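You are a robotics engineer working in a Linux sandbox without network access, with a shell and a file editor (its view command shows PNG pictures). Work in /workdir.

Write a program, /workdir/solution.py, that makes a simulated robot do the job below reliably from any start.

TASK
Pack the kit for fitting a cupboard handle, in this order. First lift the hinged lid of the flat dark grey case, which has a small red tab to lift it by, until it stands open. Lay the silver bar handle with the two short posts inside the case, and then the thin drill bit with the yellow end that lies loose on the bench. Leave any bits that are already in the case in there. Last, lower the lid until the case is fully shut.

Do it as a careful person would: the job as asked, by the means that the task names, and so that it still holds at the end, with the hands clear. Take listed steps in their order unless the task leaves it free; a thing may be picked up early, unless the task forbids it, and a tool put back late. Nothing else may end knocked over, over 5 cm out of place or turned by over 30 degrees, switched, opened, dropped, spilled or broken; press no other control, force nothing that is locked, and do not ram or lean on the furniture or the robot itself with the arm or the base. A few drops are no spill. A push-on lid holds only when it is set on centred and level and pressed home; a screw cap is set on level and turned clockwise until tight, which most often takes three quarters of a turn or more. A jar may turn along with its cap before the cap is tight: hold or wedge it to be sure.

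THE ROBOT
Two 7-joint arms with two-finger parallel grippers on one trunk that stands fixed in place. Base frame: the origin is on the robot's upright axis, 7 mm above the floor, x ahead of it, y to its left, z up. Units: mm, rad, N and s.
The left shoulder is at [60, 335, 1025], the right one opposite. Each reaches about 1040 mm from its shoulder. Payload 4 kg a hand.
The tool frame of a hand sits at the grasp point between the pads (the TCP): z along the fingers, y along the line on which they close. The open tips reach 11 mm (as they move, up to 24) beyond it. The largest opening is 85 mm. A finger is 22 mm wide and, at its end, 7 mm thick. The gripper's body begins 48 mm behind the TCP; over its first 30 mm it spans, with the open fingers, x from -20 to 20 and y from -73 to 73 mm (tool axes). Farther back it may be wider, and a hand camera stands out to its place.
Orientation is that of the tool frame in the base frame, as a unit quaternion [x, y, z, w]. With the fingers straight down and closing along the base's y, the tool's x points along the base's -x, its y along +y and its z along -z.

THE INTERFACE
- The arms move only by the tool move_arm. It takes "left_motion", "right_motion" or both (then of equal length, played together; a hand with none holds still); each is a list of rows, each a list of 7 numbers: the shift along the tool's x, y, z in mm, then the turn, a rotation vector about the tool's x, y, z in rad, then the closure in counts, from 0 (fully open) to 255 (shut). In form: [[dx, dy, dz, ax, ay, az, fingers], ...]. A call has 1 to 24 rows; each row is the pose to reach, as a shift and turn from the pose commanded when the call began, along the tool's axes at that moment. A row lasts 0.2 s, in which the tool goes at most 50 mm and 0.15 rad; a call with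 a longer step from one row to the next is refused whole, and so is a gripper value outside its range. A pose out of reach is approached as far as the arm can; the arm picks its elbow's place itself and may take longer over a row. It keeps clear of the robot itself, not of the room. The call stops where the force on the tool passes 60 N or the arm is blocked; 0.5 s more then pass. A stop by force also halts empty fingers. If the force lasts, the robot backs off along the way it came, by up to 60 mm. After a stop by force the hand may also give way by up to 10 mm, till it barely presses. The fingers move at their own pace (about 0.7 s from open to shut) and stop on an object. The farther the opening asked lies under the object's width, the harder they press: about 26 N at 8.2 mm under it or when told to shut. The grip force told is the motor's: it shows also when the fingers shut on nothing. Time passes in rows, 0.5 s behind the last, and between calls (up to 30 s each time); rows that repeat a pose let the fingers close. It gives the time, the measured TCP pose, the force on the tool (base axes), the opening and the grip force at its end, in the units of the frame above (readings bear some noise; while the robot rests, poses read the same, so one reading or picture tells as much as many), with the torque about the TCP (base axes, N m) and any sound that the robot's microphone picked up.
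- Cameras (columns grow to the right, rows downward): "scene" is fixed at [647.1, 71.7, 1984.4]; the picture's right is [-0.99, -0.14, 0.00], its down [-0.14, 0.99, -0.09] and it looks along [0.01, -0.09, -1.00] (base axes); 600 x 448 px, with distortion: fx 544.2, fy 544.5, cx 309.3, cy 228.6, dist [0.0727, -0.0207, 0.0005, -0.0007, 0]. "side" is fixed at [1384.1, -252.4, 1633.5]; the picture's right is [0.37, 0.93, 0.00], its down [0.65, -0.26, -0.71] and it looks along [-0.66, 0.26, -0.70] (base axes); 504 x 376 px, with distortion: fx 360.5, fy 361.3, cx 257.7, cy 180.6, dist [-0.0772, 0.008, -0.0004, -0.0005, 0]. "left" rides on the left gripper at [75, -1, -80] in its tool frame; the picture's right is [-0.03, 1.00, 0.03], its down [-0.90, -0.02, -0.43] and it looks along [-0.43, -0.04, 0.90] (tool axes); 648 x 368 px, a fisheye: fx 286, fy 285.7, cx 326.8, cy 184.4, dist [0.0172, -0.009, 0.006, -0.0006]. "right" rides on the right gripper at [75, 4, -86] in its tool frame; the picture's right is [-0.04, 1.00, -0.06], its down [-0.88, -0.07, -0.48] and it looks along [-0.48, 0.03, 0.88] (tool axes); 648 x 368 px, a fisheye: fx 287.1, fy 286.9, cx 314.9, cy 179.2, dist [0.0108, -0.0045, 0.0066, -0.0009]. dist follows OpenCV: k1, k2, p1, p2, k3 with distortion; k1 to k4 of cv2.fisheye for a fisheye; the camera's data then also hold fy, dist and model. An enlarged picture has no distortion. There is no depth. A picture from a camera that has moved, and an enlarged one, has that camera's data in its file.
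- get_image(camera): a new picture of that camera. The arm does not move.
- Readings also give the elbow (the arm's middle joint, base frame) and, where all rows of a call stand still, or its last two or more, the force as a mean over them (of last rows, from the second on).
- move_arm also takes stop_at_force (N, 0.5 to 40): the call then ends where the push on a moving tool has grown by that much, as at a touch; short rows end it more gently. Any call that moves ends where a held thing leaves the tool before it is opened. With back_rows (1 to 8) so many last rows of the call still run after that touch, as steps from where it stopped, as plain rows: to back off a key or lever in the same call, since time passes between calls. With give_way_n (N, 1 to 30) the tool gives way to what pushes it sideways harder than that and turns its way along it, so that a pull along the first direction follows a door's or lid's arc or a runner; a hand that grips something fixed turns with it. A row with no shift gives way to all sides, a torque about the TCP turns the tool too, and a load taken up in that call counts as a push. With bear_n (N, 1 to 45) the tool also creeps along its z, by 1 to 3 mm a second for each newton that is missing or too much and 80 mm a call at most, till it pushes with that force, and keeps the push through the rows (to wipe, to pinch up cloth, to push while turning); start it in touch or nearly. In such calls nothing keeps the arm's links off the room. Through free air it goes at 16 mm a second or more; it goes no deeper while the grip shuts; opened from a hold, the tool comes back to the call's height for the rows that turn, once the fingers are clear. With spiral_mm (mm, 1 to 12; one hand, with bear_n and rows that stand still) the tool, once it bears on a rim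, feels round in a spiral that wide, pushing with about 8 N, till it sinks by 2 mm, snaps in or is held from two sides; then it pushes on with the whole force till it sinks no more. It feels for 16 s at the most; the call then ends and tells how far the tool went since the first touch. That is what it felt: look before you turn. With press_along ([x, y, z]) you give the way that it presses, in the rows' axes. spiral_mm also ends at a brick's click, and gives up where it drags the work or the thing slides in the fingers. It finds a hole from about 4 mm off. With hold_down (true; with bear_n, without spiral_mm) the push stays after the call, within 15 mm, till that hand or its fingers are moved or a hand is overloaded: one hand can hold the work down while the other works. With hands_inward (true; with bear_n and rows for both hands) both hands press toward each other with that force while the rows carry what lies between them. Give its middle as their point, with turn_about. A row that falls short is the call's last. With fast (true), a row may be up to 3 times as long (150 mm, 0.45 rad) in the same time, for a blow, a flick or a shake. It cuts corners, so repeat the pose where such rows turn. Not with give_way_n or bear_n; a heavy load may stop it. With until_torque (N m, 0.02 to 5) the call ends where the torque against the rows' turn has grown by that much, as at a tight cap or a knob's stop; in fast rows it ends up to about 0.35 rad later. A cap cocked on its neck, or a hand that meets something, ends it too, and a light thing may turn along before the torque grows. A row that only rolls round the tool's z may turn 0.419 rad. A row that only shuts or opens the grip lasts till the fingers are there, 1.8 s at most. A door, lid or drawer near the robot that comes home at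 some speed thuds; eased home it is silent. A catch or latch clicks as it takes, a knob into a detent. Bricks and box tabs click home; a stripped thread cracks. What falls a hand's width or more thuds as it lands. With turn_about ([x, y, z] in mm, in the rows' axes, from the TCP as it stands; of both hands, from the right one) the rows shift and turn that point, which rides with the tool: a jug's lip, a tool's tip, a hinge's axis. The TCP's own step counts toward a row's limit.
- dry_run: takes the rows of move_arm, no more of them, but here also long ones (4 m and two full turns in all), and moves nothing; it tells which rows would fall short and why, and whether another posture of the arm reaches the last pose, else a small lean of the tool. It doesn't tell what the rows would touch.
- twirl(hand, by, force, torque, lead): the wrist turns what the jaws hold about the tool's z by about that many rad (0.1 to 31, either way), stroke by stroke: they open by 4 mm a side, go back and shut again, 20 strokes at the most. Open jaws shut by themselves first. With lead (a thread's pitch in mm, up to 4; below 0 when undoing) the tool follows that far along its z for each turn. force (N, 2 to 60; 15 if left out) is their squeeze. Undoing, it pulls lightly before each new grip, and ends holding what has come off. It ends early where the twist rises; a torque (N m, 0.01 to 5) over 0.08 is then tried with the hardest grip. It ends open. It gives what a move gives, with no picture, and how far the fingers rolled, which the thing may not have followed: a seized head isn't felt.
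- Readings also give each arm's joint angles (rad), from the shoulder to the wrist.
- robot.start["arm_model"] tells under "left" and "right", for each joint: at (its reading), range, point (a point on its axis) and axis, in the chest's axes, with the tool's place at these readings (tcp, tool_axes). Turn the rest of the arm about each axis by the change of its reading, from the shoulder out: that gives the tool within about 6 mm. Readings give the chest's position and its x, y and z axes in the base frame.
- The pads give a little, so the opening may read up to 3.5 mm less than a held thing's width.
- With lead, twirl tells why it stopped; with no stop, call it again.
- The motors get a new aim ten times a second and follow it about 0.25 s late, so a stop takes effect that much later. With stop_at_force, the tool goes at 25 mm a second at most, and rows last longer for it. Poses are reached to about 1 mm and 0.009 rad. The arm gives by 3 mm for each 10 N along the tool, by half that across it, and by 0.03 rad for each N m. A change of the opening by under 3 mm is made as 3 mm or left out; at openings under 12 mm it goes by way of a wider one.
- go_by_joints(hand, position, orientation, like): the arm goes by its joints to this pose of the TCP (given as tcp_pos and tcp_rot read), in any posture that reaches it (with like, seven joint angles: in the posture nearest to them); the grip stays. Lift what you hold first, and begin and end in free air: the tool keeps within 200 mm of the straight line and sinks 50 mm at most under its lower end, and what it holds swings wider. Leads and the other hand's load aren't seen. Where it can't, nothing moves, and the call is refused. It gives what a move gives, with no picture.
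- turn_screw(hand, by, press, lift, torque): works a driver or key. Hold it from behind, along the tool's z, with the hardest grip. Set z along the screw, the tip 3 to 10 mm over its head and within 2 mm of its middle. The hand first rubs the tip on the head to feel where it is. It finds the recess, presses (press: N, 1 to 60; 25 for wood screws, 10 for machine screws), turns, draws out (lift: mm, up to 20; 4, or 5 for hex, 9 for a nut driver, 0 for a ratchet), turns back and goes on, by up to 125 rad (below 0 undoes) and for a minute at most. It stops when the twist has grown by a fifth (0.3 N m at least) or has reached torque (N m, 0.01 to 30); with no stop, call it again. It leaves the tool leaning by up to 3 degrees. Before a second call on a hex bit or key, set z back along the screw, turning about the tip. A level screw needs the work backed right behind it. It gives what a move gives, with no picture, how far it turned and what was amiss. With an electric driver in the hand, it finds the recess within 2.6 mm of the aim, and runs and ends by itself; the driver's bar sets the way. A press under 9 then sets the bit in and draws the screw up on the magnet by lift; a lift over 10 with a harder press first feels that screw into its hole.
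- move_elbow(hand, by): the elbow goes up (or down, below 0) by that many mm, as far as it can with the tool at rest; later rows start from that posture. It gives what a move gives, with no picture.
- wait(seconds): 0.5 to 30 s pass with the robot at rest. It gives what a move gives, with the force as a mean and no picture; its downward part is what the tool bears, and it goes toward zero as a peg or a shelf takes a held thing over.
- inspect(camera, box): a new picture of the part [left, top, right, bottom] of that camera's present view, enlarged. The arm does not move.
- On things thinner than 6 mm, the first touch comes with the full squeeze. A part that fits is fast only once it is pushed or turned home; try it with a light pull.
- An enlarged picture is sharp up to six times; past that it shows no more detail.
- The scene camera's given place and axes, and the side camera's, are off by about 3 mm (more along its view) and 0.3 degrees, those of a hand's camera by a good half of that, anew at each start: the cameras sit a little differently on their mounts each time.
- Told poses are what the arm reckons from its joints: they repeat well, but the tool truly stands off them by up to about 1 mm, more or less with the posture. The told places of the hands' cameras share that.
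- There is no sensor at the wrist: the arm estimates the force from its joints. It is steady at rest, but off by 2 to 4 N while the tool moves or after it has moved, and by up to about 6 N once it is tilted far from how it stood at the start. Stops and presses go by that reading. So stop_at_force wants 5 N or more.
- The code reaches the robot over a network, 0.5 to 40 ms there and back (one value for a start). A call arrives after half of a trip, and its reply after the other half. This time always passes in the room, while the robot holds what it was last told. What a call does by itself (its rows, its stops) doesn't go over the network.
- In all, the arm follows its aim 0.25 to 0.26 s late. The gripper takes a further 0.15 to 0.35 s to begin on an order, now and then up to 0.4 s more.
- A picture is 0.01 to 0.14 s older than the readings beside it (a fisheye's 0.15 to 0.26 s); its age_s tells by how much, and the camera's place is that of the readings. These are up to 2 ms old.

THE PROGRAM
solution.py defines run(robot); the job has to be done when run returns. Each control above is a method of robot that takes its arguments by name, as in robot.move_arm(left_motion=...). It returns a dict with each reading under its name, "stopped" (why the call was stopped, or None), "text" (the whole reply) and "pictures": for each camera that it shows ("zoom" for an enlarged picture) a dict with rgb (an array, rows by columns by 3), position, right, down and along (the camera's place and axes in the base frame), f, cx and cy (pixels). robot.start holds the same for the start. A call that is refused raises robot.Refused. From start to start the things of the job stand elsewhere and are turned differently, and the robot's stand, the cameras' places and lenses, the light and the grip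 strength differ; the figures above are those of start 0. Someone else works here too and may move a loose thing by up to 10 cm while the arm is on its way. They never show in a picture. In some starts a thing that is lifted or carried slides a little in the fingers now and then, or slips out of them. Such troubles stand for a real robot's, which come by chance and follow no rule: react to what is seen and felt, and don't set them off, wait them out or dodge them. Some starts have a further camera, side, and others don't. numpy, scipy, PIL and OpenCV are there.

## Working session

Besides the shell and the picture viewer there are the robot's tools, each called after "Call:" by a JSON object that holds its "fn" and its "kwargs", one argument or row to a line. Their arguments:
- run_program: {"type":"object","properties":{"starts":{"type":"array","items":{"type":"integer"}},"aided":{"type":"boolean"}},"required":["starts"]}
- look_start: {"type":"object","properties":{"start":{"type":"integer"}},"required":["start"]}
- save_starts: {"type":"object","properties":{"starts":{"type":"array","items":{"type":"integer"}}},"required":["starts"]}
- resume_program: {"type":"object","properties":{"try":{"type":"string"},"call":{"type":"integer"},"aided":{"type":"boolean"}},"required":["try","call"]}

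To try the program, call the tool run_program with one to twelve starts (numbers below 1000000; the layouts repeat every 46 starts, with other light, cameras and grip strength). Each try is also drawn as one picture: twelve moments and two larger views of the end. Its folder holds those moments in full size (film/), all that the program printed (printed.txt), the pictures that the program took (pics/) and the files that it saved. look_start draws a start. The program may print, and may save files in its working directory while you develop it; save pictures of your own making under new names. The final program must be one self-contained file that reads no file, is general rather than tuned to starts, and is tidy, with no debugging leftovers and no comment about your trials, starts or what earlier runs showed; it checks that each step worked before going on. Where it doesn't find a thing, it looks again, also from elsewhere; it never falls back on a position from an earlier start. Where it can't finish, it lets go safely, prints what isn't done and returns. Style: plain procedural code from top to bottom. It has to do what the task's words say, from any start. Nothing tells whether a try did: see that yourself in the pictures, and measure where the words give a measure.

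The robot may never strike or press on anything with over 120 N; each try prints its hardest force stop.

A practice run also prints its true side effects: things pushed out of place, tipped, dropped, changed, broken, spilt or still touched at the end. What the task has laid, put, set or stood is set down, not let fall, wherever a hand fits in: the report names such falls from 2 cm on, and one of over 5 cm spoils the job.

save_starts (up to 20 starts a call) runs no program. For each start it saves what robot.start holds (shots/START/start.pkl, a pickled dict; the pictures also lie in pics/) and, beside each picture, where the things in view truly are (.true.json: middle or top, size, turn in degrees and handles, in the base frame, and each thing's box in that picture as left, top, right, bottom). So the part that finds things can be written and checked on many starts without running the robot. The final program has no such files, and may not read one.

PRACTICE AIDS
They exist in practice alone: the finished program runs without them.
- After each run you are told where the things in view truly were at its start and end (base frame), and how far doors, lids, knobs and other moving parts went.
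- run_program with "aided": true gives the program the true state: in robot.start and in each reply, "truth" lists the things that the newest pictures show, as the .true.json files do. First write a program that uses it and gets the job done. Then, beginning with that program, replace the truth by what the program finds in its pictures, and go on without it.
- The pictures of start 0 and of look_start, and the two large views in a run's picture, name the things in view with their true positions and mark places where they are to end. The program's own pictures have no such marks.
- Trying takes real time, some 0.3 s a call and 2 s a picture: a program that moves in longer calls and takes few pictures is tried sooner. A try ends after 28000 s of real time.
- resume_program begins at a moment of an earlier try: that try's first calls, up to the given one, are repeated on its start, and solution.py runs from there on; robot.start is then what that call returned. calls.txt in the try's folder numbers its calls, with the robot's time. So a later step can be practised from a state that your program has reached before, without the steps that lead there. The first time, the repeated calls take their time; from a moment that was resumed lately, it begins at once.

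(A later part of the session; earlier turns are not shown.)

```bash
cd /workdir; cat src/e_arm.py src/f_plan.py
```

```text
# ---------------------------------------------------------------- arm model
# A tool pose is a 4 x 4 matrix. A posture is seven joint angles, counted alike for both arms.

UPPER_ARM, FOREARM, WRIST_TO_TCP = 420.8, 314.3, 309.5
JOINT_SIGNS = {"left": np.array([-1, 1, 1, 1, 1, 1, 1]), "right": np.array([1, 1, -1, 1, -1, 1, -1])}
SHOULDER = {"left": np.array([60.0, 330.0, 1025.0]), "right": np.array([60.0, -330.0, 1025.0])}
OUTWARD = {"left": 1, "right": -1}
FINGER_HALF_WIDTH = 11.0
SHOULDER_TORQUE, ARM_WEIGHTS = 34000.0, (17.8, 20.7, 10.6)


def tool_pose(rotation, position):
    shape = np.broadcast_shapes(rotation.shape[:-2], position.shape[:-1])
    pose = np.zeros(shape + (4, 4))
    pose[..., :3, :3], pose[..., :3, 3], pose[..., 3, 3] = rotation, position, 1
    return pose


def tool_at(pose, grasp):
    """The tool pose that has this grasp on a thing with this pose."""
    return tool_pose(spin(2, pose[..., 3]), pose[..., :3]) @ grasp


def shifted(tool, by):
    return tool_pose(tool[..., :3, :3], tool[..., :3, 3] + by)


def drawn_back(tool, by):
    return shifted(tool, -by * tool[..., :3, 2])


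def tip_reach(opening):
    return np.interp(opening, [0, 20, 35, 50, 70, 85], [24, 24, 23, 21, 16.5, 11])


def posture_for(hand, tool):
    """The elbow-up posture for a tool pose; a stretched one where the pose is too far."""
    wrist = drawn_back(tool, WRIST_TO_TCP)[..., :3, 3] - SHOULDER[hand]
    bearing = np.arctan2(wrist[..., 1], wrist[..., 0])
    elbow = np.arccos(np.clip(((wrist**2).sum(-1) - UPPER_ARM**2 - FOREARM**2) / (2 * UPPER_ARM * FOREARM), -1, 1))
    lean = (np.arctan2(np.hypot(wrist[..., 0], wrist[..., 1]), wrist[..., 2])
            - np.arctan2(FOREARM * np.sin(elbow), UPPER_ARM + FOREARM * np.cos(elbow)))
    m = spin(1, -lean - elbow) @ spin(2, -bearing) @ tool[..., :3, :3]
    twist, bend = np.arctan2(m[..., 1, 2], m[..., 0, 2]), np.arccos(np.clip(m[..., 2, 2], -1, 1))
    roll = np.arctan2(-m[..., 2, 1], m[..., 2, 0])
    return np.stack([bearing, lean, 0 * lean, elbow, twist, bend, roll], -1)


def arm_places(hand, posture):
    """The elbow, the wrist and the tool pose of a posture."""
    q = np.moveaxis(posture, -1, 0)
    upper = spin(2, q[0]) @ spin(1, q[1])
    lower = upper @ spin(2, q[2]) @ spin(1, q[3])
    rotation = lower @ spin(2, q[4]) @ spin(1, q[5]) @ spin(2, q[6] + np.pi)
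    elbow = SHOULDER[hand] + UPPER_ARM * upper[..., 2]
    wrist = elbow + FOREARM * lower[..., 2]
    return elbow, wrist, tool_pose(rotation, wrist + WRIST_TO_TCP * rotation[..., 2])


def ease(job, hand, tool):
    """How far (rad) a tool pose keeps from the arm's limits and from the unseen room beside the work."""
    bearing, _, _, elbow, twist, bend, roll = np.moveaxis(posture_for(hand, tool), -1, 0)
    return np.min([job["sector"][hand] + 0.3 - OUTWARD[hand] * bearing, elbow - 0.3, 2.45 - elbow,
                   2.7 - abs(twist), bend - 0.3, 2.0 - bend, 2.85 - abs(roll)], 0)


def spare_lift(hand, tool):
    """The upward force left to the tool while the shoulder bears the weights at the elbow, the wrist and the tool."""
    posture = posture_for(hand, tool)
    ahead = apply(spin(2, posture[..., 0]), [1, 0, 0])
    levers = [((point - SHOULDER[hand]) * ahead).sum(-1) for point in (*arm_places(hand, posture)[:2], tool[..., :3, 3])]
    return (SHOULDER_TORQUE - np.tensordot(ARM_WEIGHTS, levers, 1)) / np.maximum(levers[2], 1)


def hand_balls(tool, opening):
    """Balls (x, y, z, radius) that cover the hand, less its finger pads."""
    balls = [(0, 0, -72, 34), (0, 0, -112, 42), (0, 0, -152, 48), (0, 0, -205, 48), (0, 0, -255, 48),
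             (0, 0, -WRIST_TO_TCP, 58), (-35, 0, -98, 29), (80, 0, -98, 28), (50, 0, -112, 24)]
    for s in (-1, 1):
        balls += [(0, s * (opening / 2 + 12), tip_reach(opening) - 46, 20), (0, s * (opening / 4 + 28), -46, 21),
                  (0, s * 47, -70, 24), (55, s * 25, -148, 30)]
    balls = np.array(balls)
    centres = balls[:, :3] @ np.swapaxes(tool[..., :3, :3], -1, -2) + tool[..., None, :3, 3]
    return np.concatenate([centres, np.broadcast_to(balls[:, 3:], centres.shape[:-1] + (1,))], -1)


def arm_balls(hand, posture, opening):
    elbow, wrist, tool = arm_places(hand, posture)
    centres = np.stack([elbow + (end - elbow) * t for end in (wrist, SHOULDER[hand]) for t in (0.2, 0.4, 0.6, 0.8)]
                       + [elbow], -2)
    links = np.concatenate([centres, np.full(centres.shape[:-1] + (1,), 68.0)], -1)
    return np.concatenate([hand_balls(tool, opening), links], -2)


def ball_gap(these, those):
    apart = np.linalg.norm(these[..., :, None, :3] - those[..., None, :, :3], axis=-1)
    return (apart - these[..., :, None, 3] - those[..., None, :, 3]).min((-1, -2))


# ---------------------------------------------------------------- planning
# A grasp is a tool pose in the frame of the thing that it takes.

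PINCH = np.array([CASE_FRONT + 7, 0.0, CASE_RIM])
LAST_PITCHES = np.radians([-23, -28, -34, -42])
CLUTTER_HEIGHT = 45.0
STANDOFF = 70.0
CARRY_HEIGHT = 48.0
LIKELY_SPOTS = {"handle": [(43, -10, 90)], "bit": [(0, 96, -90), (45, 90, 180)]}


def case_gap(balls, case, lid_angle):
    """How far these balls keep from the case and its lid."""
    own = to_own(case[..., None, :], balls[..., :3])
    base = box_distance(own, [-CASE_FRONT, -CASE_END, -50], [CASE_FRONT, CASE_END, CASE_RIM])
    own = lid_point(own, -np.asarray(lid_angle)[..., None])
    lid = box_distance(own, [-CASE_FRONT, -CASE_END, CASE_RIM], [CASE_FRONT, CASE_END, CASE_TOP])
    tab = box_distance(own, [0, -TAB_WIDTH / 2, CASE_RIM], [CASE_FRONT + TAB_LENGTH, TAB_WIDTH / 2, CASE_TOP])
    return (np.min([base, lid, tab], 0) - balls[..., 3]).min(-1)


def bench_gap(job, balls):
    """How far these balls keep from the bench and from what lies about on it."""
    height = balls[..., 2] - job["case"][2]
    tools = np.hypot(read_map(job["to clutter"], balls), np.maximum(height - CLUTTER_HEIGHT, 0))
    kit = np.hypot(read_map(job["to kit"], balls), np.maximum(height - 16, 0))
    return (np.min([height, tools, kit], 0) - balls[..., 3]).min(-1)


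def tab_grasp(pitch, skew, flip):
    """Pinching the shut tab by its sides; a pitch below 0 leans the hand over the lid."""
    level = spin(1, np.pi + pitch)
    outward, inward = -level[..., 0], level[..., 2]
    depth = np.where(pitch < 0, inward @ [TAB_LENGTH, 0, CASE_RIM - CASE_TOP] + 3, 0)
    root = [CASE_FRONT, 0, 0] + np.where(pitch < 0, CASE_TOP, CASE_RIM - 3)[..., None] * UP
    tips = root + (FINGER_HALF_WIDTH + 2) * outward + (depth + TAB_WIDTH / 2 * abs(np.sin(skew)))[..., None] * inward
    rotation = level @ spin(0, skew) @ spin(2, flip)
    grip_line = 10 + TAB_WIDTH / 2 * abs(np.sin(skew))[..., None]
    return tool_pose(rotation, tips - grip_line * inward - (tip_reach(TAB_WIDTH) - grip_line) * rotation[..., 2])


def swung(grasp, lid_angle, last_pitch):
    """The grasp on the tab at another angle of the lid; the tab pivots between the pads as the hand leans."""
    first_pitch = np.arctan2(-grasp[..., 0, 2], -grasp[..., 2, 2])
    turn = spin(1, (last_pitch - first_pitch) * lid_angle / LID_OPEN)
    return tool_pose(turn @ grasp[..., :3, :3], lid_point(PINCH, lid_angle) + apply(turn, grasp[..., :3, 3] - PINCH))


def brace_grasp(bearing):
    """Shut fingertips against the front wall, under the tab."""
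    rotation = spin(2, bearing) @ spin(1, np.radians(180 + 62))
    top_corner = apply(rotation, [FINGER_HALF_WIDTH, 0, tip_reach(0)])
    return tool_pose(rotation, [CASE_FRONT, 0, 26] - top_corner + 7 * abs(np.sin(bearing))[..., None] * [1, 0, 0])


def approach_ease(job, hand, tool):
    return np.minimum(ease(job, hand, tool), ease(job, hand, drawn_back(tool, STANDOFF)))


def strain(room):
    """A cost that grows as the room to a limit shrinks, and is endless beyond it."""
    return np.where(room > 0, 4 * np.maximum(0.25 - room, 0), np.inf)


def lid_options(job, hand, cases):
    """For each pose of the case: the ways to pinch the tab and to brace the wall, and what each costs."""
    angles = np.radians(combinations([-5, -15, -25, -35, -45], [-15, 0, 15], [0, 180]))
    bearings = np.radians(np.arange(-30, 31, 10))
    pinches, braces = tab_grasp(*angles.T), brace_grasp(bearings)
    pinch_cost = strain(approach_ease(job, hand, tool_at(cases[:, None], pinches)))
    lift = spare_lift(hand, tool_at(cases[:, None], pinches))
    pinch_cost += abs(angles[:, 0] + 0.4) + 4 * abs(angles[:, 1]) + (job["catch force"] / np.maximum(lift, 1))**4
    pinch_cost[ease(job, hand, tool_at(cases[:, None], swung(pinches, LID_OPEN, LAST_PITCHES[0]))) < 0] = np.inf
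    brace_cost = 2 * abs(bearings)
    for back in (0, 50):
        tool = tool_at(cases[:, None], shifted(braces, [back, 0, 0]))
        clear = bench_gap(job, hand_balls(tool, 0)) > 2
        brace_cost = brace_cost + strain(np.where(clear, ease(job, OTHER[hand], tool), -1)) / 2
    return pinches, pinch_cost, braces, brace_cost


def plan_lid(job, case):
    """Which hand lifts the tab and how, while the other holds the case down against its catch."""
    plans = []
    lid_angles = np.linspace(0, LID_OPEN, 8)
    for hand in HANDS:
        pinches, pinch_cost, braces, brace_cost = lid_options(job, hand, case[None])
        if np.isinf(brace_cost).all():
            continue
        helper = arm_balls(OTHER[hand], posture_for(OTHER[hand], tool_at(case, braces)), 0)
        for i in np.flatnonzero(np.isfinite(pinch_cost[0])):
            apart = ball_gap(arm_balls(hand, posture_for(hand, tool_at(case, pinches[i])), TAB_WIDTH), helper)
            pair_cost = brace_cost[0] + strain((apart - 6) / 100)
            arcs = tool_at(case, swung(pinches[i], lid_angles, LAST_PITCHES[:, None]))
            room = np.minimum(ease(job, hand, arcs).min(1), ease(job, hand, drawn_back(arcs[:, -1], 45)))
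            clear = case_gap(hand_balls(arcs, TAB_WIDTH), case, lid_angles).min(1) > 3
            arc_cost = strain(np.where(clear, room, -1)) + 10 * (LAST_PITCHES - LAST_PITCHES[-1])**2
            plans.append({"cost": pinch_cost[0, i] + pair_cost.min() + arc_cost.min(), "hand": hand, "pinch": pinches[i],
                          "brace": braces[pair_cost.argmin()], "last pitch": LAST_PITCHES[arc_cost.argmin()]})
    return cheapest(plans)


def cheapest(plans):
    return min((p for p in plans if p and np.isfinite(p["cost"])), key=lambda p: p["cost"], default=None)


def pick_options(job, hand, pose):
    """The grasps with which this hand reaches a slim thing that lies along its own x, and what each costs."""
    pitch, skew, flip = np.radians(combinations(np.arange(-50, 51, 10), [-8, 0, 8], [0, 180])).T
    rotation = spin(0, skew) @ spin(1, np.pi + pitch) @ spin(2, flip)
    tips = np.column_stack([-7 * np.clip(2 * pitch, -1, 1), 0 * pitch,
                            FINGER_HALF_WIDTH * abs(np.sin(pitch)) + 14 * abs(np.sin(skew))])
    grasps = tool_pose(rotation, tips - tip_reach(0) * rotation[..., 2])
    tools = tool_at(pose, grasps)
    room = np.minimum(approach_ease(job, hand, tools), ease(job, hand, shifted(tools, CARRY_HEIGHT * UP)))
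    balls = hand_balls(grasps, 40)
    cost = strain(np.where((balls[..., 2] - balls[..., 3]).min(1) > 12, room, -1)) + pitch**2 + 5 * abs(skew)
    return grasps[np.isfinite(cost)], cost[np.isfinite(cost)]


def packing_cost(job, cases):
    """For each pose of the case, how hard it is to bring the loose things into it."""
    total = np.zeros(len(cases))
    for name, pose in job["kit"].items():
        best = np.full(len(cases), np.inf)
        for hand in HANDS:
            grasps, cost = pick_options(job, hand, pose)
            if not len(grasps):
                continue
            free = case_gap(hand_balls(tool_at(pose, grasps), 45), cases[:, None], LID_OPEN) > 15
            for x, y, degrees in LIKELY_SPOTS[name]:
                inside = tool_at(np.array([x, y, CASE_FLOOR, np.radians(degrees)]), grasps)
                fits = case_gap(hand_balls(inside, 20), np.zeros(4), LID_OPEN) > -8
                room = ease(job, hand, shifted(tool_at(cases[:, None], inside), CARRY_HEIGHT * UP)) - 0.05
                best = np.minimum(best, (cost + strain(np.where(free & fits, room, -1))).min(1))
        behind_lid = to_own(cases, pose[:3])[:, 0] < -CASE_FRONT
        total += np.minimum(best, 8) + 2 * behind_lid
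    return total


def standing_room(job, cases):
    """How far (mm) the case keeps from the things on the bench and from its edge, which only the ends may overhang."""
    spots = combinations(np.linspace(-CASE_FRONT, CASE_FRONT, 6), np.linspace(-CASE_END, CASE_END, 9), [0])
    spots = np.vstack([spots, combinations([CASE_FRONT + 25], [-35, 0, 35], [0])])
    to_things = read_map(np.minimum(job["to clutter"], job["to kit"]), to_base(cases[..., None, :], spots))
    to_edge = read_map(job["to edge"], to_base(cases[..., None, :], spots.clip(-CASE_FRONT - 15, CASE_FRONT + 15)))
    return np.minimum(to_things, to_edge).min(-1)


def ways_between(start, goal, reach):
    """Ways of two straight legs, turning either way round, the shortest first; and their lengths."""
    detours = np.random.default_rng(0).uniform([-reach, -reach, 0, -0.5], [reach, reach, 0, 0.5], (50, 4))
    detours[0] = 0
    turn = wrap(goal[3] - start[3])
    ways = []
    for whole in (turn, turn - np.copysign(2 * np.pi, turn)):
        end = np.r_[goal[:3], start[3] + whole]
        middles = (start + end) / 2 + detours * [1, 1, 1, whole]
        ways.append(np.concatenate([np.linspace(start, middles, 12, False), np.linspace(middles, end, 13)]))
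    ways = np.concatenate(ways, 1).swapaxes(0, 1)
    lengths = np.linalg.norm(np.diff(ways, axis=1) * [1, 1, 1, 150], axis=-1).sum(1)
    return ways[np.argsort(lengths)], np.sort(lengths)


def plan_slide(job, way):
    """One grasp on the tab that holds while the shut case slides through these poses."""
    pitch, skew, flip = np.radians(combinations(np.arange(-40, 21, 10), [-15, -8, 0, 8, 15], [0, 180])).T
    grasps = tab_grasp(pitch, skew, flip)
    tools = tool_at(way[:, None], grasps)
    clear = case_gap(hand_balls(grasps, 70), np.zeros(4), 0.0) > 0
    plans = []
    for hand in HANDS:
        room = np.minimum(ease(job, hand, tools).min(0), approach_ease(job, hand, tools[[0, -1]]).min(0))
        cost = strain(np.where(clear, room, -1)) + 2 * (pitch + 0.15)**2 + 5 * abs(skew)
        plans.append({"cost": cost.min(), "hand": hand, "pinch": grasps[cost.argmin()], "way": way})
    return cheapest(plans)


def plan_way(job, start, goal):
    """A way for the case that touches nothing, with a grasp that lasts along it."""
    ways, lengths = ways_between(start, goal, 120)
    wanted = np.minimum(standing_room(job, np.array([start, goal])), 24)[:, None]
    from_ends = np.linalg.norm((ways[:, None] - ways[:, [0, -1], None]) * [1, 1, 1, 150], axis=-1)
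    short = np.minimum((wanted + 0.1 * from_ends).min(1), 24) - standing_room(job, ways)
    costs = lengths / 200 + 0.15 * np.maximum(short.max(1), 0) + np.where(short.max(1) > 10, np.inf, 0)
    for i in np.argsort(costs)[:4]:
        plan = np.isfinite(costs[i]) and plan_slide(job, ways[i])
        if plan:
            return {**plan, "cost": plan["cost"] + costs[i]}
    return None


def work_places(job):
    """Poses of the case on the free bench at which both hands can work on it, the best first."""
    here = job["case"]
    cases = here + combinations(np.arange(-480, 481, 24), np.arange(-600, 601, 24), [0], np.radians(np.arange(-180, 180, 12)))
    tabs = to_base(cases, PINCH)
    cases = cases[np.all([np.linalg.norm(tabs - SHOULDER[hand], axis=1) < 1000 for hand in HANDS], 0)]
    cases = cases[read_map(job["to edge"], cases) > CASE_FRONT]
    cases = np.vstack([here, cases[standing_room(job, cases) > 22]])
    costs = []
    for hand in HANDS:
        _, pinch_cost, _, brace_cost = lid_options(job, hand, cases)
        costs.append(pinch_cost.min(1) + brace_cost.min(1))
    cost = np.min(costs, 0)
    cases, cost = cases[np.isfinite(cost)], cost[np.isfinite(cost)]
    packing = packing_cost(job, cases)
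    travel = np.linalg.norm((cases - here) * [1, 1, 1, 150], axis=1)
    bound = cost + packing + travel / 200 + (travel > 0)
    return [(cases[i], packing[i], bound[i]) for i in np.argsort(bound)]


def plan_work_place(job):
    """Where to work on the case, and how to slide it there unless it can stay."""
    best = None
    for case, packing, bound in work_places(job)[:150]:
        if best and best["cost"] < bound + 0.3:
            break
        lid = plan_lid(job, case)
        move = lid and ({"cost": -1} if (case == job["case"]).all() else plan_way(job, job["case"], case))
        if move:
            best = cheapest([best, {**move, "cost": move["cost"] + 1 + lid["cost"] + packing}])
    return best


def plan_press(job, points):
    """Shut fingertips on each of these points in turn, leaning no more than the reach needs."""
    lean, flip = np.radians(combinations(np.arange(0, 51, 5), [0, 90, -90])).T
    plans = []
    for hand in HANDS:
        toward = SHOULDER[hand] - points[0]
        rotation = spin(2, np.arctan2(toward[1], toward[0])) @ spin(1, np.pi + lean) @ spin(2, flip)
        corner = np.column_stack([-FINGER_HALF_WIDTH * np.cos(flip), 7 * np.sin(flip), 0 * flip]) * (lean > 0)[:, None]
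        tools = tool_pose(rotation, points[:, None] - apply(rotation, corner + [0, 0, tip_reach(0)]))
        room = np.minimum(approach_ease(job, hand, tools), ease(job, hand, shifted(tools, 40 * UP))).min(0)
        clear = case_gap(hand_balls(tools, 0), job["case"], job["lid"]).min(0) > (10 if job["lid"] else 0)
        cost = strain(np.where(clear, room, -1)) + lean + abs(flip)
        plans.append({"cost": cost.min(), "hand": hand, "tools": tools[:, cost.argmin()]})
    return cheapest(plans)


def plan_view(job, point, distance, along, hands=HANDS):
    """A tool pose from which the hand's camera looks down on a point, its wide side along this yaw."""
    lean, roll = np.radians(combinations(np.arange(0, 61, 10), np.arange(-150, 151, 30))).T
    plans = []
    for hand in hands:
        toward = SHOULDER[hand] - point
        rotation = spin(2, np.arctan2(toward[1], toward[0])) @ spin(1, np.pi + lean) @ spin(2, roll)
        tools = tool_pose(rotation, point - apply(rotation, [30, 0, distance]))
        sight = apply(rotation, unit(np.array([-45, 0, distance + 80])))
        clear = case_gap(hand_balls(tools, 85), job["case"], job["lid"]) > 25
        askew = abs(rotation[..., 1] @ [-np.sin(along), np.cos(along), 0])
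        cost = strain(np.where(clear, ease(job, hand, tools), -1)) + 3 * np.arccos(-sight[:, 2]) + askew
        plans.append({"cost": cost.min() + (hand not in job["out"]), "hand": hand, "tool": tools[cost.argmin()]})
    return cheapest(plans)


def spots_in_case(job, name):
    """Places for a thing in the case's frame, a few for each yaw, and how much it would meet the contents there."""
    body = footprint(name)
    fingers = combinations([-12, 0, 12], np.outer([-1, 1], THINGS[name]["width"] / 2 + np.array([3, 7, 11])).ravel(), [0])
    thin = ndimage.gaussian_filter(job["contents"], 1)
    thick = ndimage.gaussian_filter(ndimage.grey_opening(job["contents"], 7)**2, 2.5)
    spots, costs = [], []
    for yaw in np.radians(np.arange(0, 360, 15)):
        poses = combinations(np.arange(-3, 52, 3), np.arange(-100, 101, 4), [CASE_FLOOR], [yaw])
        cost = -0.004 * poses[:, 0]
        for part, thin_cost, thick_cost in ((body, 1, 10), (fingers, 2, 1)):
            points = to_base(poses[:, None], part)[..., :2]
            cells = np.moveaxis((points + CASE_INSIDE) / FINE_CELL, -1, 0)
            on_thin, on_thick = (ndimage.map_coordinates(layer, cells, order=1) for layer in (thin, thick))
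            to_wall = (CASE_INSIDE - abs(points)).min((1, 2))
            cost += 5 * on_thin.mean(1) + thin_cost * on_thin.max(1) + thick_cost * on_thick.max(1)
            cost += strain((to_wall - 3.5) / 30)
        for tried in job["blocked spots"]:
            cost += 5 * (np.linalg.norm((poses - tried) * [1, 1, 0, 50], axis=1) < 15)
        for zone in (poses[:, 1] < -40, abs(poses[:, 1]) <= 40, poses[:, 1] > 40):
            for row in (poses[:, 0] < 43, poses[:, 0] > 43):
                best = np.where(zone & row, cost, np.inf)
                if np.isfinite(best.min()):
                    spots.append(poses[best.argmin()])
                    costs.append(best.min())
    good = np.array(costs) < min(costs) + 2.5
    return np.array(spots)[good], np.array(costs)[good]


def plan_carry(job, name, hand, grasp, goal, rise):
    """A way over the bench and past the lid that rises this much over the lowest; None if there is none."""
    lifted = np.array([job["kit"][name], goal])
    lifted[:, 2] = job["case"][2] + CARRY_HEIGHT
    ways, lengths = ways_between(*lifted, 220)
    ways[:, 1:-1, 2] += rise
    tools = tool_at(ways, grasp)
    load = to_base(ways[:, :, None], footprint(name)[::3] + 8 * UP)
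    load = np.concatenate([load, np.full(load.shape[:-1] + (1,), 8.0)], -1)
    gap = case_gap(np.concatenate([hand_balls(tools, 20), load], -2), job["case"], job["lid"])
    room = np.where(gap.min(1) > 0, ease(job, hand, tools).min(1) + 0.05, -1)
    near_edge = np.maximum(110 - read_map(job["to edge"], ways), 0)
    cost = lengths / 300 + strain(room) - np.minimum(gap, 12).mean(1) + near_edge.mean(1) / 10
    return ways[cost.argmin()] if np.isfinite(cost.min()) else None


def plan_transfer(job, name):
    """Which hand takes a thing, how, and where it lays it in the case."""
    pose, case = job["kit"][name], job["case"]
    spots, spot_cost = spots_in_case(job, name)
    goals = np.column_stack([to_base(case, spots[:, :3]), case[3] + spots[:, 3]])
    options = []
    for hand in HANDS:
        for grasp, grasp_cost in zip(*pick_options(job, hand, pose)):
            tool = tool_at(pose, grasp)
            if case_gap(hand_balls(np.array([tool, drawn_back(tool, STANDOFF)]), 35), case, LID_OPEN).min() < -6:
                continue
            tools = tool_at(goals, grasp)
            gap = case_gap(hand_balls(tools, 20), case, LID_OPEN)
            room = np.minimum(approach_ease(job, hand, tools), ease(job, hand, shifted(tools, CARRY_HEIGHT * UP)))
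            costs = grasp_cost + spot_cost + strain(room) + strain((gap + 8) / 60)
            options += [(costs[i], hand, grasp, i) for i in np.flatnonzero(np.isfinite(costs))]
    for rise in (0, 190):
        for cost, hand, grasp, i in sorted(options, key=lambda option: option[0])[:60]:
            way = plan_carry(job, name, hand, grasp, goals[i], rise)
            if way is not None:
                return {"cost": cost, "hand": hand, "grasp": grasp, "way": way, "spot": spots[i]}
    return None


def plan_draw(job, name):
    """Where fingertips can draw a far thing over free bench, so that a hand can then take it."""
    pose = job["case"] if name == "case" else job["kit"][name]
    length, heading = combinations(np.arange(40, 301, 20), np.radians(np.arange(0, 360, 15))).T
    goals = pose + np.column_stack([np.cos(heading), np.sin(heading), 0 * length, 0 * length]) * length[:, None]
    ways = np.linspace(pose, goals, 12, axis=1)
    if name == "case":
        room = standing_room(job, ways)
    else:
        points = to_base(ways[:, :, None], footprint(name))
        room = np.min([read_map(job["to clutter"], points), read_map(job["to edge"], points),
                       read_map(kit_distance(job, but=name), points), off_case(job["case"], points) - 20], 0).min(-1)
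    plans = []
    for i in np.flatnonzero((room.min(1) >= min(room[0, 0] - 5, 15)) & (room[:, -1] > 25)):
        if name == "case":
            later = plan_slide(job, goals[i:i + 1])
            later = later["cost"] if later else np.inf
            spot = 30 * unit(goals[i, :3] - pose[:3]) + CASE_TOP * UP
        else:
            later = packing_cost({**job, "kit": {name: goals[i]}}, job["case"][None])[0]
            spot = 3 * unit((pose[:3] - goals[i, :3])) + THINGS[name]["width"] * UP
        press = later < 8 and plan_press(job, ways[i, :, :3] + spot)
        if press:
            plans.append({**press, "cost": press["cost"] + 2 * later + length[i] / 150, "goal": goals[i]})
    return cheapest(plans)
```

```bash
cd /workdir; cat src/b_see.py src/c_map.py src/d_things.py; cat dev/tail.py dev/ed.py dev/lg.sh dev/sm.py
```

```text
# ---------------------------------------------------------------- seeing

def project(picture, points):
    d = points - np.asarray(picture["position"])
    x, y, z = d @ picture["right"], d @ picture["down"], d @ picture["along"]
    k = list(picture.get("dist", [])) + [0.0] * 5
    if picture.get("model") == "fisheye":
        r = np.hypot(x, y) + 1e-9
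        t = np.minimum(np.arctan2(r, z), 1.5)
        gain = t * (1 + k[0] * t**2 + k[1] * t**4 + k[2] * t**6 + k[3] * t**8) / r
        a, b = x * gain, y * gain
    else:
        z = np.maximum(z, 0.75 * np.hypot(x, y) + 1e-6)
        x, y = x / z, y / z
        rr = x * x + y * y
        gain = 1 + k[0] * rr + k[1] * rr**2 + k[4] * rr**3
        a = x * gain + 2 * k[2] * x * y + k[3] * (rr + 2 * x * x)
        b = y * gain + 2 * k[3] * x * y + k[2] * (rr + 2 * y * y)
    return np.stack([picture["cx"] + picture["f"] * a, picture["cy"] + picture.get("fy", picture["f"]) * b], -1)


def sample(picture, layer, points):
    """The values of a one-channel image at the places where these points show; NaN outside."""
    uv = project(picture, points)
    return ndimage.map_coordinates(layer, [uv[..., 1], uv[..., 0]], order=1, cval=np.nan)


def redness(rgb):
    return (rgb[..., 0] - 2 * rgb[..., 1] + rgb[..., 2]) / (rgb.mean(-1) + 30)


def box_outline(low, high, counts):
    """Points round a box that spans these x and y, with their outward directions; counts for -x, +x, -y, +y."""
    points, outward = [], []
    for side, count in enumerate(counts):
        axis, end = divmod(side, 2)
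        for t in (np.arange(count) + 1) / (count + 1):
            share = np.where(np.arange(2) == axis, end, t)
            points.append(np.r_[low + share * np.subtract(high, low), 0])
            outward.append(np.eye(3)[axis] * (2 * end - 1))
    return np.array(points), np.array(outward)


def case_contrast(picture, poses, lid, width):
    """For each pose, how well dark lies inside the case's outline and red inside the tab's (each up to 1)."""
    per_mm = picture["f"] / np.linalg.norm(poses[0, :3] - picture["position"])
    width = max(width, 1.2 / per_mm)
    rgb = cv2.GaussianBlur(picture["rgb"].astype(np.float32), (0, 0), 0.5 * width * per_mm)
    body = box_outline([-CASE_FRONT, -CASE_END], [CASE_FRONT, CASE_END], (0 if lid else 12, 20, 8, 8))
    tab = box_outline([CASE_FRONT, -TAB_WIDTH / 2], [CASE_FRONT + TAB_LENGTH, TAB_WIDTH / 2], (7, 7, 7, 7))
    parts = (((rgb[..., 2] - 2 * rgb[..., 0]) / 130, body, 0, CASE_RIM if lid else CASE_TOP, 0.0),
             (redness(rgb) / 0.45, tab, CASE_RIM, CASE_TOP, lid))
    result = []
    for layer, (points, outward), bottom, top, angle in parts:
        eye = lid_point(to_own(poses, picture["position"]), -angle)[:, None]
        at_root = (points[:, 0] == CASE_FRONT) & (abs(points[:, 1]) < TAB_WIDTH * 0.8)
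        wall_shows = (((eye - points) * outward).sum(-1) > 0) & ~at_root
        edge = points + np.where(wall_shows == (eye[..., 2] > top), bottom, top)[..., None] * UP
        inner, outer = (sample(picture, layer, to_base(poses[:, None], lid_point(edge + by * outward, angle)))
                        for by in (-width, width))
        result.append(np.tanh(np.nan_to_num(inner - outer))[:, ~at_root | (bottom > 0)].mean(1))
    return np.array(result)


def fit_case(pictures, pose, lid, widths, free_height=False):
    """Slide the outline to its best match, from coarse to fine; an open lid's tab doesn't count."""
    random = np.random.default_rng(0)
    ray = pose[:3] - pictures[0]["position"]
    for width in widths:
        for spread in (width, 0.5 * width, 0.25 * width):
            shifts = random.normal(size=(120, 4)) * spread * [1, 1, 0, 0.008]
            shifts[:, :3] += random.normal(size=(120, 1)) * spread * 2 * free_height * ray / ray[2]
            poses = pose + np.vstack([np.zeros(4), shifts, -shifts])
            score = sum([1, lid == 0] @ case_contrast(p, poses, lid, width) for p in pictures)
            pose = poses[np.argsort(-score)[:6]].mean(0)
    return pose


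def case_match(picture, pose, lid=0.0):
    """How well the case's body and its tab show at this pose."""
    return case_contrast(picture, pose[None], lid, 5)[:, 0]


def search_case(picture, heights):
    """Try every red patch as the tab, with the shut case at every side of it; None if nothing fits."""
    red = redness(cv2.GaussianBlur(picture["rgb"].astype(np.float32), (0, 0), 1))
    spots = combinations(np.arange(1300, 100, -4), np.arange(-1200, 1200, 4), [np.median(heights) + CASE_TOP])
    level = np.nan_to_num(sample(picture, red, spots)).reshape(300, 600)
    level = ndimage.gaussian_filter(level, 2.5) - ndimage.gaussian_filter(level, 9)
    peaks = np.flatnonzero((level == ndimage.maximum_filter(level, 15)) & (level > 0.06))
    camera = np.asarray(picture["position"])
    best, best_match = None, 0.3
    for peak in peaks[np.argsort(-level.flat[peaks])][:5]:
        poses = combinations([0], [0], heights, np.radians(np.arange(0, 360, 5)))
        ray = spots[peak] - camera
        tabs = camera + ray * (poses[:, 2:3] + CASE_TOP - camera[2]) / ray[2]
        poses[:, :2] = (tabs - to_base(poses, [CASE_FRONT + TAB_LENGTH / 2, 0, 0]))[:, :2]
        score = case_contrast(picture, poses, 0.0, 9)
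        if score[0].max() > 0.2:
            pose = fit_case([picture], poses[score.sum(0).argmax()], 0.0, (8, 4), len(heights) > 1)
            match = case_match(picture, pose).min()
            if match > best_match:
                best, best_match = pose, match
    return best

CELL, MAP_CORNER, MAP_SHAPE = 5.0, np.array([0.0, -1300.0]), (280, 520)


def map_points(height):
    cells = np.stack(np.indices(MAP_SHAPE), -1) * CELL + MAP_CORNER
    return np.dstack([cells, np.full(MAP_SHAPE, height)])


def read_map(layer, points):
    cell = np.clip(np.rint((points[..., :2] - MAP_CORNER) / CELL).astype(int), 0, np.subtract(MAP_SHAPE, 1))
    return layer[cell[..., 0], cell[..., 1]]


def box_distance(points, low, high):
    gap = np.maximum(np.subtract(low, points), np.subtract(points, high))
    return np.linalg.norm(np.maximum(gap, 0), axis=-1) + np.minimum(gap.max(-1), 0)


def off_case(case, points):
    return box_distance(to_own(case, points)[..., :2], [-CASE_FRONT, -CASE_END], [CASE_FRONT, CASE_END])


def top_view(picture, points):
    uv = project(picture, points).astype(np.float32)
    return cv2.remap(picture["rgb"], uv, None, cv2.INTER_LINEAR)


def bare_bench(pictures, case):
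    """Two maps on which the cameras agree: the bench top, and its part that bears nothing but the case."""
    points = map_points(case[2])
    away = off_case(case, points)
    strange, edge, count = np.zeros((3,) + MAP_SHAPE)
    for picture in pictures:
        rgb = cv2.GaussianBlur(top_view(picture, points).astype(np.float32), (0, 0), 0.8) + 10
        tone = np.log(np.dstack([rgb.sum(-1), rgb[..., 0] / rgb[..., 1], rgb[..., 0] / rgb[..., 2]]))
        tone /= [0.2, 0.07, 0.17]
        ring = tone[(away > 30) & (away < 220) & (rgb.sum(-1) > 250)]
        if len(ring) < 300:
            continue
        wood = np.median(ring[ring[:, 0] >= np.percentile(ring[:, 0], 25)], 0)
        grain = np.cov(ring[np.linalg.norm(ring - wood, axis=1) < 1.3].T)
        lit = ndimage.binary_erosion(tone[..., 0] > wood[0] - 5.5, iterations=4)
        tone = (tone - wood) @ np.linalg.cholesky(np.linalg.inv(np.eye(3) + 12 * grain))
        ray = picture["position"] - points
        shows = lit & (np.minimum(away, off_case(case, points + ray * CASE_TOP / ray[..., 2:])) > 24)
        strange += shows * np.minimum(np.linalg.norm(tone, axis=-1), 2.2)
        edge += shows * np.minimum(np.linalg.norm(np.dstack(np.gradient(tone, axis=(0, 1))), axis=-1), 0.5)
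        count += shows
    parts, _ = ndimage.label(ndimage.binary_opening((strange < count) & (edge < 0.24 * count), np.ones((4, 4))))
    bare = parts == np.bincount(parts[(parts > 0) & (away < 200)]).argmax()
    top = np.zeros(MAP_SHAPE, np.uint8)
    cv2.fillConvexPoly(top, cv2.convexHull(np.argwhere(bare)[:, ::-1].astype(np.int32)), 1)
    at_tab = np.linalg.norm(points - to_base(case, [CASE_FRONT, 0, 0]), axis=-1) < 60
    at_case = at_tab | (away < np.where(count > 0, 28, 80))
    covered = ndimage.binary_opening((strange >= 1.3 * count) & ~at_case, np.ones((3, 3)))
    return top > 0, (top > 0) & ~covered



# The handle's own x runs along its bar, with the posts toward +y; the bit's runs from its head along its shank.
THINGS = {
    "handle": {"width": 12.0, "boxes": [([-85, -6], [0, 6]), ([0, -6], [85, 6]), ([-71, 6], [-61, 32]), ([61, 6], [71, 32])]},
    "bit": {"width": 16.0, "boxes": [([-17, -8], [17, 8]), ([17, -2.5], [60, 2.5]), ([60, -2.5], [103, 2.5])]},
}
FINE_CELL = 2.0


def off_parts(name, points):
    return np.array([box_distance(points[..., :2], low, high) for low, high in THINGS[name]["boxes"]])


def footprint(name):
    """Points that cover a thing, whether it is a little smaller or larger than drawn."""
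    points = combinations(np.arange(-110, 111, 5), np.arange(-35, 36, 7), [0])
    return points[np.min([off_parts(name, points / size) for size in (0.9, 1, 1.1)], (0, 1)) < 0.5]


def kit_distance(job, but=None):
    """A map of the distance to the things that are still to be packed."""
    distances = [off_parts(name, to_own(pose, map_points(0))).min(0) for name, pose in job["kit"].items() if name != but]
    return np.min([np.full(MAP_SHAPE, 1000.0), *distances], 0).clip(0)


def standing_out(picture, frame, half_size):
    """Two fine maps round a pose: how much each cell differs from its wider surroundings, and how yellow it is."""
    x, y = (np.arange(-half, half + 1, FINE_CELL / 2) for half in half_size)
    view = top_view(picture, to_base(frame, combinations(x, y, [0])).reshape(len(x), -1, 3))
    view = cv2.GaussianBlur(view, (0, 0), 0.7)[::2, ::2].copy()
    near, wide = (np.log(layer + np.float32(25)) for layer in (view, cv2.medianBlur(view, 25)))
    red, green, blue = np.moveaxis(near - wide, -1, 0)
    difference = np.linalg.norm([green / 0.3, (red - green) / 0.14, (red - blue) / 0.3], axis=0)
    yellow = np.minimum(green - 0.7 * red - 0.3 * blue, (near[..., 0] - near[..., 2]) / 2)
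    return np.tanh(ndimage.grey_closing(difference, 2)**2), yellow


def thing_pattern(name):
    """Points on and round a thing, and weights that set each part against its flanks and each end against its beyond."""
    points = combinations(np.arange(-126, 127, FINE_CELL), np.arange(-24, 49, FINE_CELL), [0])
    away = off_parts(name, points)
    nearest = away == away.min(0)
    inside, outside = list(nearest & (away < 0)), list(nearest & (away > 3) & (away < 12))
    on_axis = abs(points[:, 1]) < 3
    for end in (-1, 1):
        inside.append(on_axis & (away.min(0) < 0) & (end * points[:, 0] > 0))
        outside.append(on_axis & (away.min(0) > 3) & (away.min(0) < 20) & (end * points[:, 0] > 0))
    weights = np.array([inside, outside])
    used = weights.any((0, 1))
    return points[used], weights[..., used] / weights.sum(-1, keepdims=True)


def likely_places(shows, name):
    """Maps of how well a thing's pattern fits at each cell, and of the yaw at which it does."""
    points, (inside, outside) = thing_pattern(name)
    best, best_yaw = np.zeros((2,) + shows.shape)
    for yaw in np.radians(np.arange(0, 360, 4)):
        kernel = np.zeros((129, 129), np.float32)
        cells = np.rint(apply(spin(2, yaw), points) / FINE_CELL).astype(int) + 64
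        np.add.at(kernel, (cells[:, 0], cells[:, 1]), (inside - 1.5 * outside).mean(0))
        score = cv2.filter2D(shows, -1, cv2.GaussianBlur(kernel, (0, 0), 0.6))
        best, best_yaw = np.maximum(score, best), np.where(score > best, yaw, best_yaw)
    return best, best_yaw


def match_thing(job, picture, name, near, radius):
    """The likeliest poses of a thing within this radius of a point and at its height, each with its match."""
    half = FINE_CELL * (radius // FINE_CELL) + 130
    corner = np.r_[near[:3] - [half, half, 0], 0]
    shows, yellow = standing_out(picture, np.r_[near[:3] + THINGS[name]["width"] / 2 * UP, 0], (half, half))
    score, yaws = likely_places(shows, name)
    cells = np.argwhere(score == ndimage.maximum_filter(score, 9))
    places = cells * FINE_CELL + corner[:2]
    cells = cells[(np.linalg.norm(places - near[:2], axis=1) < radius) & (read_map(job["to edge"], places) > 0)]
    points, (inside, outside) = thing_pattern(name)
    random = np.random.default_rng(0)
    found = []
    for cell in sorted(map(tuple, cells), key=lambda cell: -score[cell])[:6]:
        guess = np.r_[np.multiply(cell, FINE_CELL), 0, yaws[cell], 1]
        for spread in (3, 2, 1, 0.5, 0):
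            tries = guess + random.normal(size=(100, 5)) * spread * [1, 1, 0, 0.01, 0.015]
            spots = to_base(tries[:, None], points * tries[:, None, 4:].clip(0.9, 1.15))
            spots = np.moveaxis(spots[..., :2], -1, 0) / FINE_CELL
            contrast = ndimage.map_coordinates(shows, spots, order=1) @ (inside - outside).T
            guess = tries[np.argsort(-contrast.sum(1))[:6]].mean(0)
        match = (contrast.mean() + contrast.min()) / 2
        if name == "bit":
            head = ndimage.map_coordinates(yellow, spots[:, 0, off_parts(name, points)[0] < 6], order=1)
            match -= 3 * max(0.1 - np.percentile(head, 95), 0)
        found.append((match, guess[:4] + corner))
    return sorted(found, key=lambda entry: -entry[0])


def case_contents(picture, case):
    """A fine map of the case's floor, from 0 where it is bare to 1 where something lies."""
    shows = standing_out(picture, case + [0, 0, CASE_FLOOR + 8, 0], CASE_INSIDE)[0]
    cells = np.dstack([*np.indices(shows.shape) * FINE_CELL - CASE_INSIDE[:, None, None], np.full(shows.shape, CASE_FLOOR + 8)])
    ray = to_own(case, picture["position"]) - cells
    for height in (CASE_FLOOR, CASE_RIM):
        crossing = cells + ray * (height - cells[..., 2:]) / ray[..., 2:]
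        shows = shows * (abs(crossing[..., :2]) < CASE_INSIDE - 6).all(-1)
    return ndimage.gaussian_filter(ndimage.grey_closing(shows, 5), 0.7)


def lies_inside(case, name, pose):
    points = to_own(case, to_base(pose, footprint(name)))
    return (abs(points[:, :2]) < CASE_INSIDE + 7).all()

# ---- development instrumentation
import pickle as _pk, time as _time
np.set_printoptions(precision=1, suppress=True, linewidth=220)
_D = {"n": 0, "truth": {}, "step": "", "calls": 0}
def log(*a):
    if a and a[0] == '=== STEP': _D["step"] = a[1]
    with open('log.txt', 'a') as f: print(*a, file=f)
def _tcase():
    T = _D["truth"]; C = T.get('bit case'); L = T.get('bit case lid')
    if not C or not L: return None
    c = np.array(C['top']) if 'top' in C else np.array(C['centre']) - [0, 0, 14]; f = c - np.array(L['pivot']); y0 = np.arctan2(f[1], f[0]); y = np.radians(C['yaw'] + 90)
    if abs(wrap(y - y0)) > 1.5: y = wrap(y + np.pi)
    return np.array([c[0], c[1], c[2] - 4, y])
def _tthing(name, things=None):
    things = things or _D["all"]
    if name == 'handle':
        t = [t for t in things if t['name'] == 'bar handle']
        if not t: return None
        t = t[0]; p = np.array([*t['centre'][:2], t['foot_top_z'][0], np.radians(t['yaw'])]); p[:3] = to_base(p, [0, -(t['size'][1] - t['size'][2]) / 2, 0]); return p
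    t = [t for t in things if t['name'] == 'drill bit']
    if not t: return None
    c = _tcase()
    t = [t for t in t if all(np.linalg.norm(to_own(c, np.array(t['centre']))[:2] - o) > 6 for o in _D.get('old', []))]
    if not t: return None
    if _D['step'] == 'open': _D['old'] = _D.get('old', []) + [to_own(c, np.array(u['centre']))[:2] for u in t if off_case(c, np.array(u['centre'])) < 0]
    t = max(t, key=lambda t: off_case(c, np.array(t['centre']))); p = np.array([*t['centre'][:2], t['foot_top_z'][0], np.radians(t['yaw'])]); p[:3] = to_base(p, [-43, 0, 0]); return p
def _take(reply):
    if reply.get('truth') and reply.get('pictures'):
        _D["all"] = reply['truth']; _D["truth"].update({t['name']: t for t in reply['truth']})
_call = call
def call(job, control, **a):
    if not _D["calls"]: _D["t0"] = _time.time()
    _D["calls"] += 1
    hs = [a['hand']] if 'hand' in a else [h for h in HANDS if h + '_motion' in a]
    try: r = _call(job, control, **a)
    except job["robot"].Refused as e:
        log('  REFUSED', control, hs, e); raise
    _take(r)
    notes = [l for l in r['text'].split('\n') if l and not l.startswith(('left_', 'right_', 'chest', 'time', 'left joints', 'right joints'))]
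    if r.get('pictures'):
        _D["n"] += 1
        for c, p in r['pictures'].items():
            _pk.dump({'picture': p, 'truth': r.get('truth'), 'step': _D["step"], 'camera': c, 'case': job.get('case'), 'kit': dict(job['kit']), 'lid': job['lid'], 'opening': dict(job['opening'])}, open('view%02d.pkl' % _D["n"], 'wb'))
        T = _D["truth"]; dg = lambda p: None if p is None else (p * [1, 1, 1, 57.3])
        log('  PIC', _D["n"], a['camera'], 'T case', dg(_tcase()), 'lid', T.get('bit case lid', {}).get('now'), 'H', dg(_tthing('handle')), 'B', dg(_tthing('bit')))
        if 'to clutter' in job and _D["step"] != 'survey' and not _D.get('maps'):
            _D['maps'] = 1; _pk.dump({k: (job[k].astype(np.float16) if k.startswith('to') else job[k]) for k in ('to clutter', 'to edge', 'sector', 'rest')}, open('maps.pkl', 'wb'))
    for h in hs:
        extra = {k: v for k, v in a.items() if k in ('stop_at_force', 'bear_n')}
        q = posture_now(job, h)
        if control == 'go_by_joints': extra = {'dq': round(float(abs(reading(job, h, 'joint angles') - a['like']).max()), 2)}
        log('  %d %s %s n%d t%.0f' % (_D["calls"], control[:4], h[0], len(a.get(h + '_motion', [])), r['time_s']), reading(job, h, 'tcp_pos'), 'F', reading(job, h, 'force'), 'w', r[h + '_opening'], r[h + '_finger_force'], 'q', q, extra or '', notes or '')
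    return r
def _wrapf(name):
    f = globals()[name]
    def g(job, *a, **k):
        t = _time.time(); r = f(job, *a, **k)
        if name.startswith('plan'):
            log(name, [x for x in a if isinstance(x, str)], r and {k: (round(float(v), 2) if np.ndim(v) == 0 and not isinstance(v, str) else v if isinstance(v, str) else (v[-1] * [1, 1, 1, 57.3] if k == 'way' else v * [1, 1, 1, 57.3] if k in ('goal', 'spot') else np.round(np.reshape(v, (-1, 4, 4))[0, :3, 2], 2).tolist())) for k, v in r.items()}, '%.1fs' % (_time.time() - t))
        else: log(name, [x for x in a if isinstance(x, str)], '->', r if not isinstance(r, dict) else '', 'case', job['case'] * [1, 1, 1, 57.3] if job.get('case') is not None else None, 'real %.0f' % (_time.time() - _D.get('t0', t)))
        return r
    globals()[name] = g
for _n in ('plan_work_place', 'plan_transfer', 'plan_draw', 'check_case', 'feel_height', 'take_shut_tab', 'take_standing_tab', 'carry_into_case', 'press_lid', 'slide_case', 'release_catch', 'survey', 'draw_along', 'put_case_back', 'look_into_case'): _wrapf(_n)
_run = run
def run(robot):
    _D.clear(); _D.update({"n": 0, "truth": {}, "step": "", "calls": 0, "all": []}); _take(robot.start); _run(robot)
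def sub(f,a,b,n=1):
    f='/workdir/'+f; s=open(f).read(); assert a in s,(f,a); open(f,'w').write(s.replace(a,b) if n==0 else s.replace(a,b,n))
def cut(f,a,b,new):
    f='/workdir/'+f; s=open(f).read(); i=s.index(a); j=s.index(b,i+1) if b else len(s); open(f,'w').write(s[:i]+new+s[j:])
#!/bin/bash
# compact log: lg.sh dir [from] [to]
sed -e 's/ q \[[^]]*\]//' -e 's/the force on the tool changed by as much as was asked.*/TOUCH/' -e "s/{'stop_at_force': \([0-9]*\)}/saf\1/" -e 's/  */ /g' -e "s/{'dq': 0.0[0-9]*}//" -e 's/\["stopped in row/[row/' $1/log.txt | sed -n "${2:-1},${3:-9999}p" | cut -c1-${W:-170}
import sys,re,glob
for d in sys.argv[1:]:
    L=open(d+'/log.txt').read().split('\n'); o=[]; peak=0
    for l in L:
        w=l.split()
        if l.startswith('=== STEP'): o.append('|'+w[2][:3].upper())
        elif l.startswith('lift'): peak=max(peak,float(w[1]))
        elif l.startswith('release_catch'): o.append('rel%s%.0f'%(w[3][0],peak)); peak=0
        elif l.startswith('lid seen'): o.append('lid%s/%s(%.1f)'%(w[2],lid,float(w[3])))
        elif l.startswith('  PIC'): lid=l.split('lid ')[1].split()[0]; o+=['scene'] if w[2]=='scene' and len(o)>1 and o[-1]!='scene' and '|FEE' in o else []
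        elif l.startswith('laid'): o.append('laid%.0f'%float(w[1]))
        elif l.startswith('shows'): o.append('sh%.0f'%float(w[1]))
        elif l.startswith('pressed'): o.append('pr%.1f'%float(w[1]))
        elif l.startswith('flush'): o.append('fl'+w[1][:4])
        elif l.startswith('see') and '|FEE' in o: m=re.search(r'\((-?[\d.]+),',l); o.append('s'+(m.group(1) if m else '-'))
        elif l.startswith('slide_case'): o.append('slide'+w[3][0])
        elif l.startswith('draw_along'): o.append('draw'+w[3][0])
        elif l.startswith('plan') and 'None' in l[:40]: o.append('no'+w[0][5:9])
        elif '-> False' in l or '-> None' in l: o.append('!'+w[0])
        elif 'REFUSED' in l: o.append('ref')
        elif 'held thing left' in l: o.append('SLIP@'+w[0])
        elif 'blocked' in l or 'its limit' in l: o.append('STOP@'+w[0])
        elif 'out of reach' in l: o.append('REACH@'+w[0])
        elif 'thud' in l: o.append('THUD@'+w[0])
        elif l.startswith('NOTE'): o.append(l[5:])
    print(d.split('start')[-1]+':',' '.join(o[2:]),open(d+'/printed.txt').read().strip()[-200:])
```

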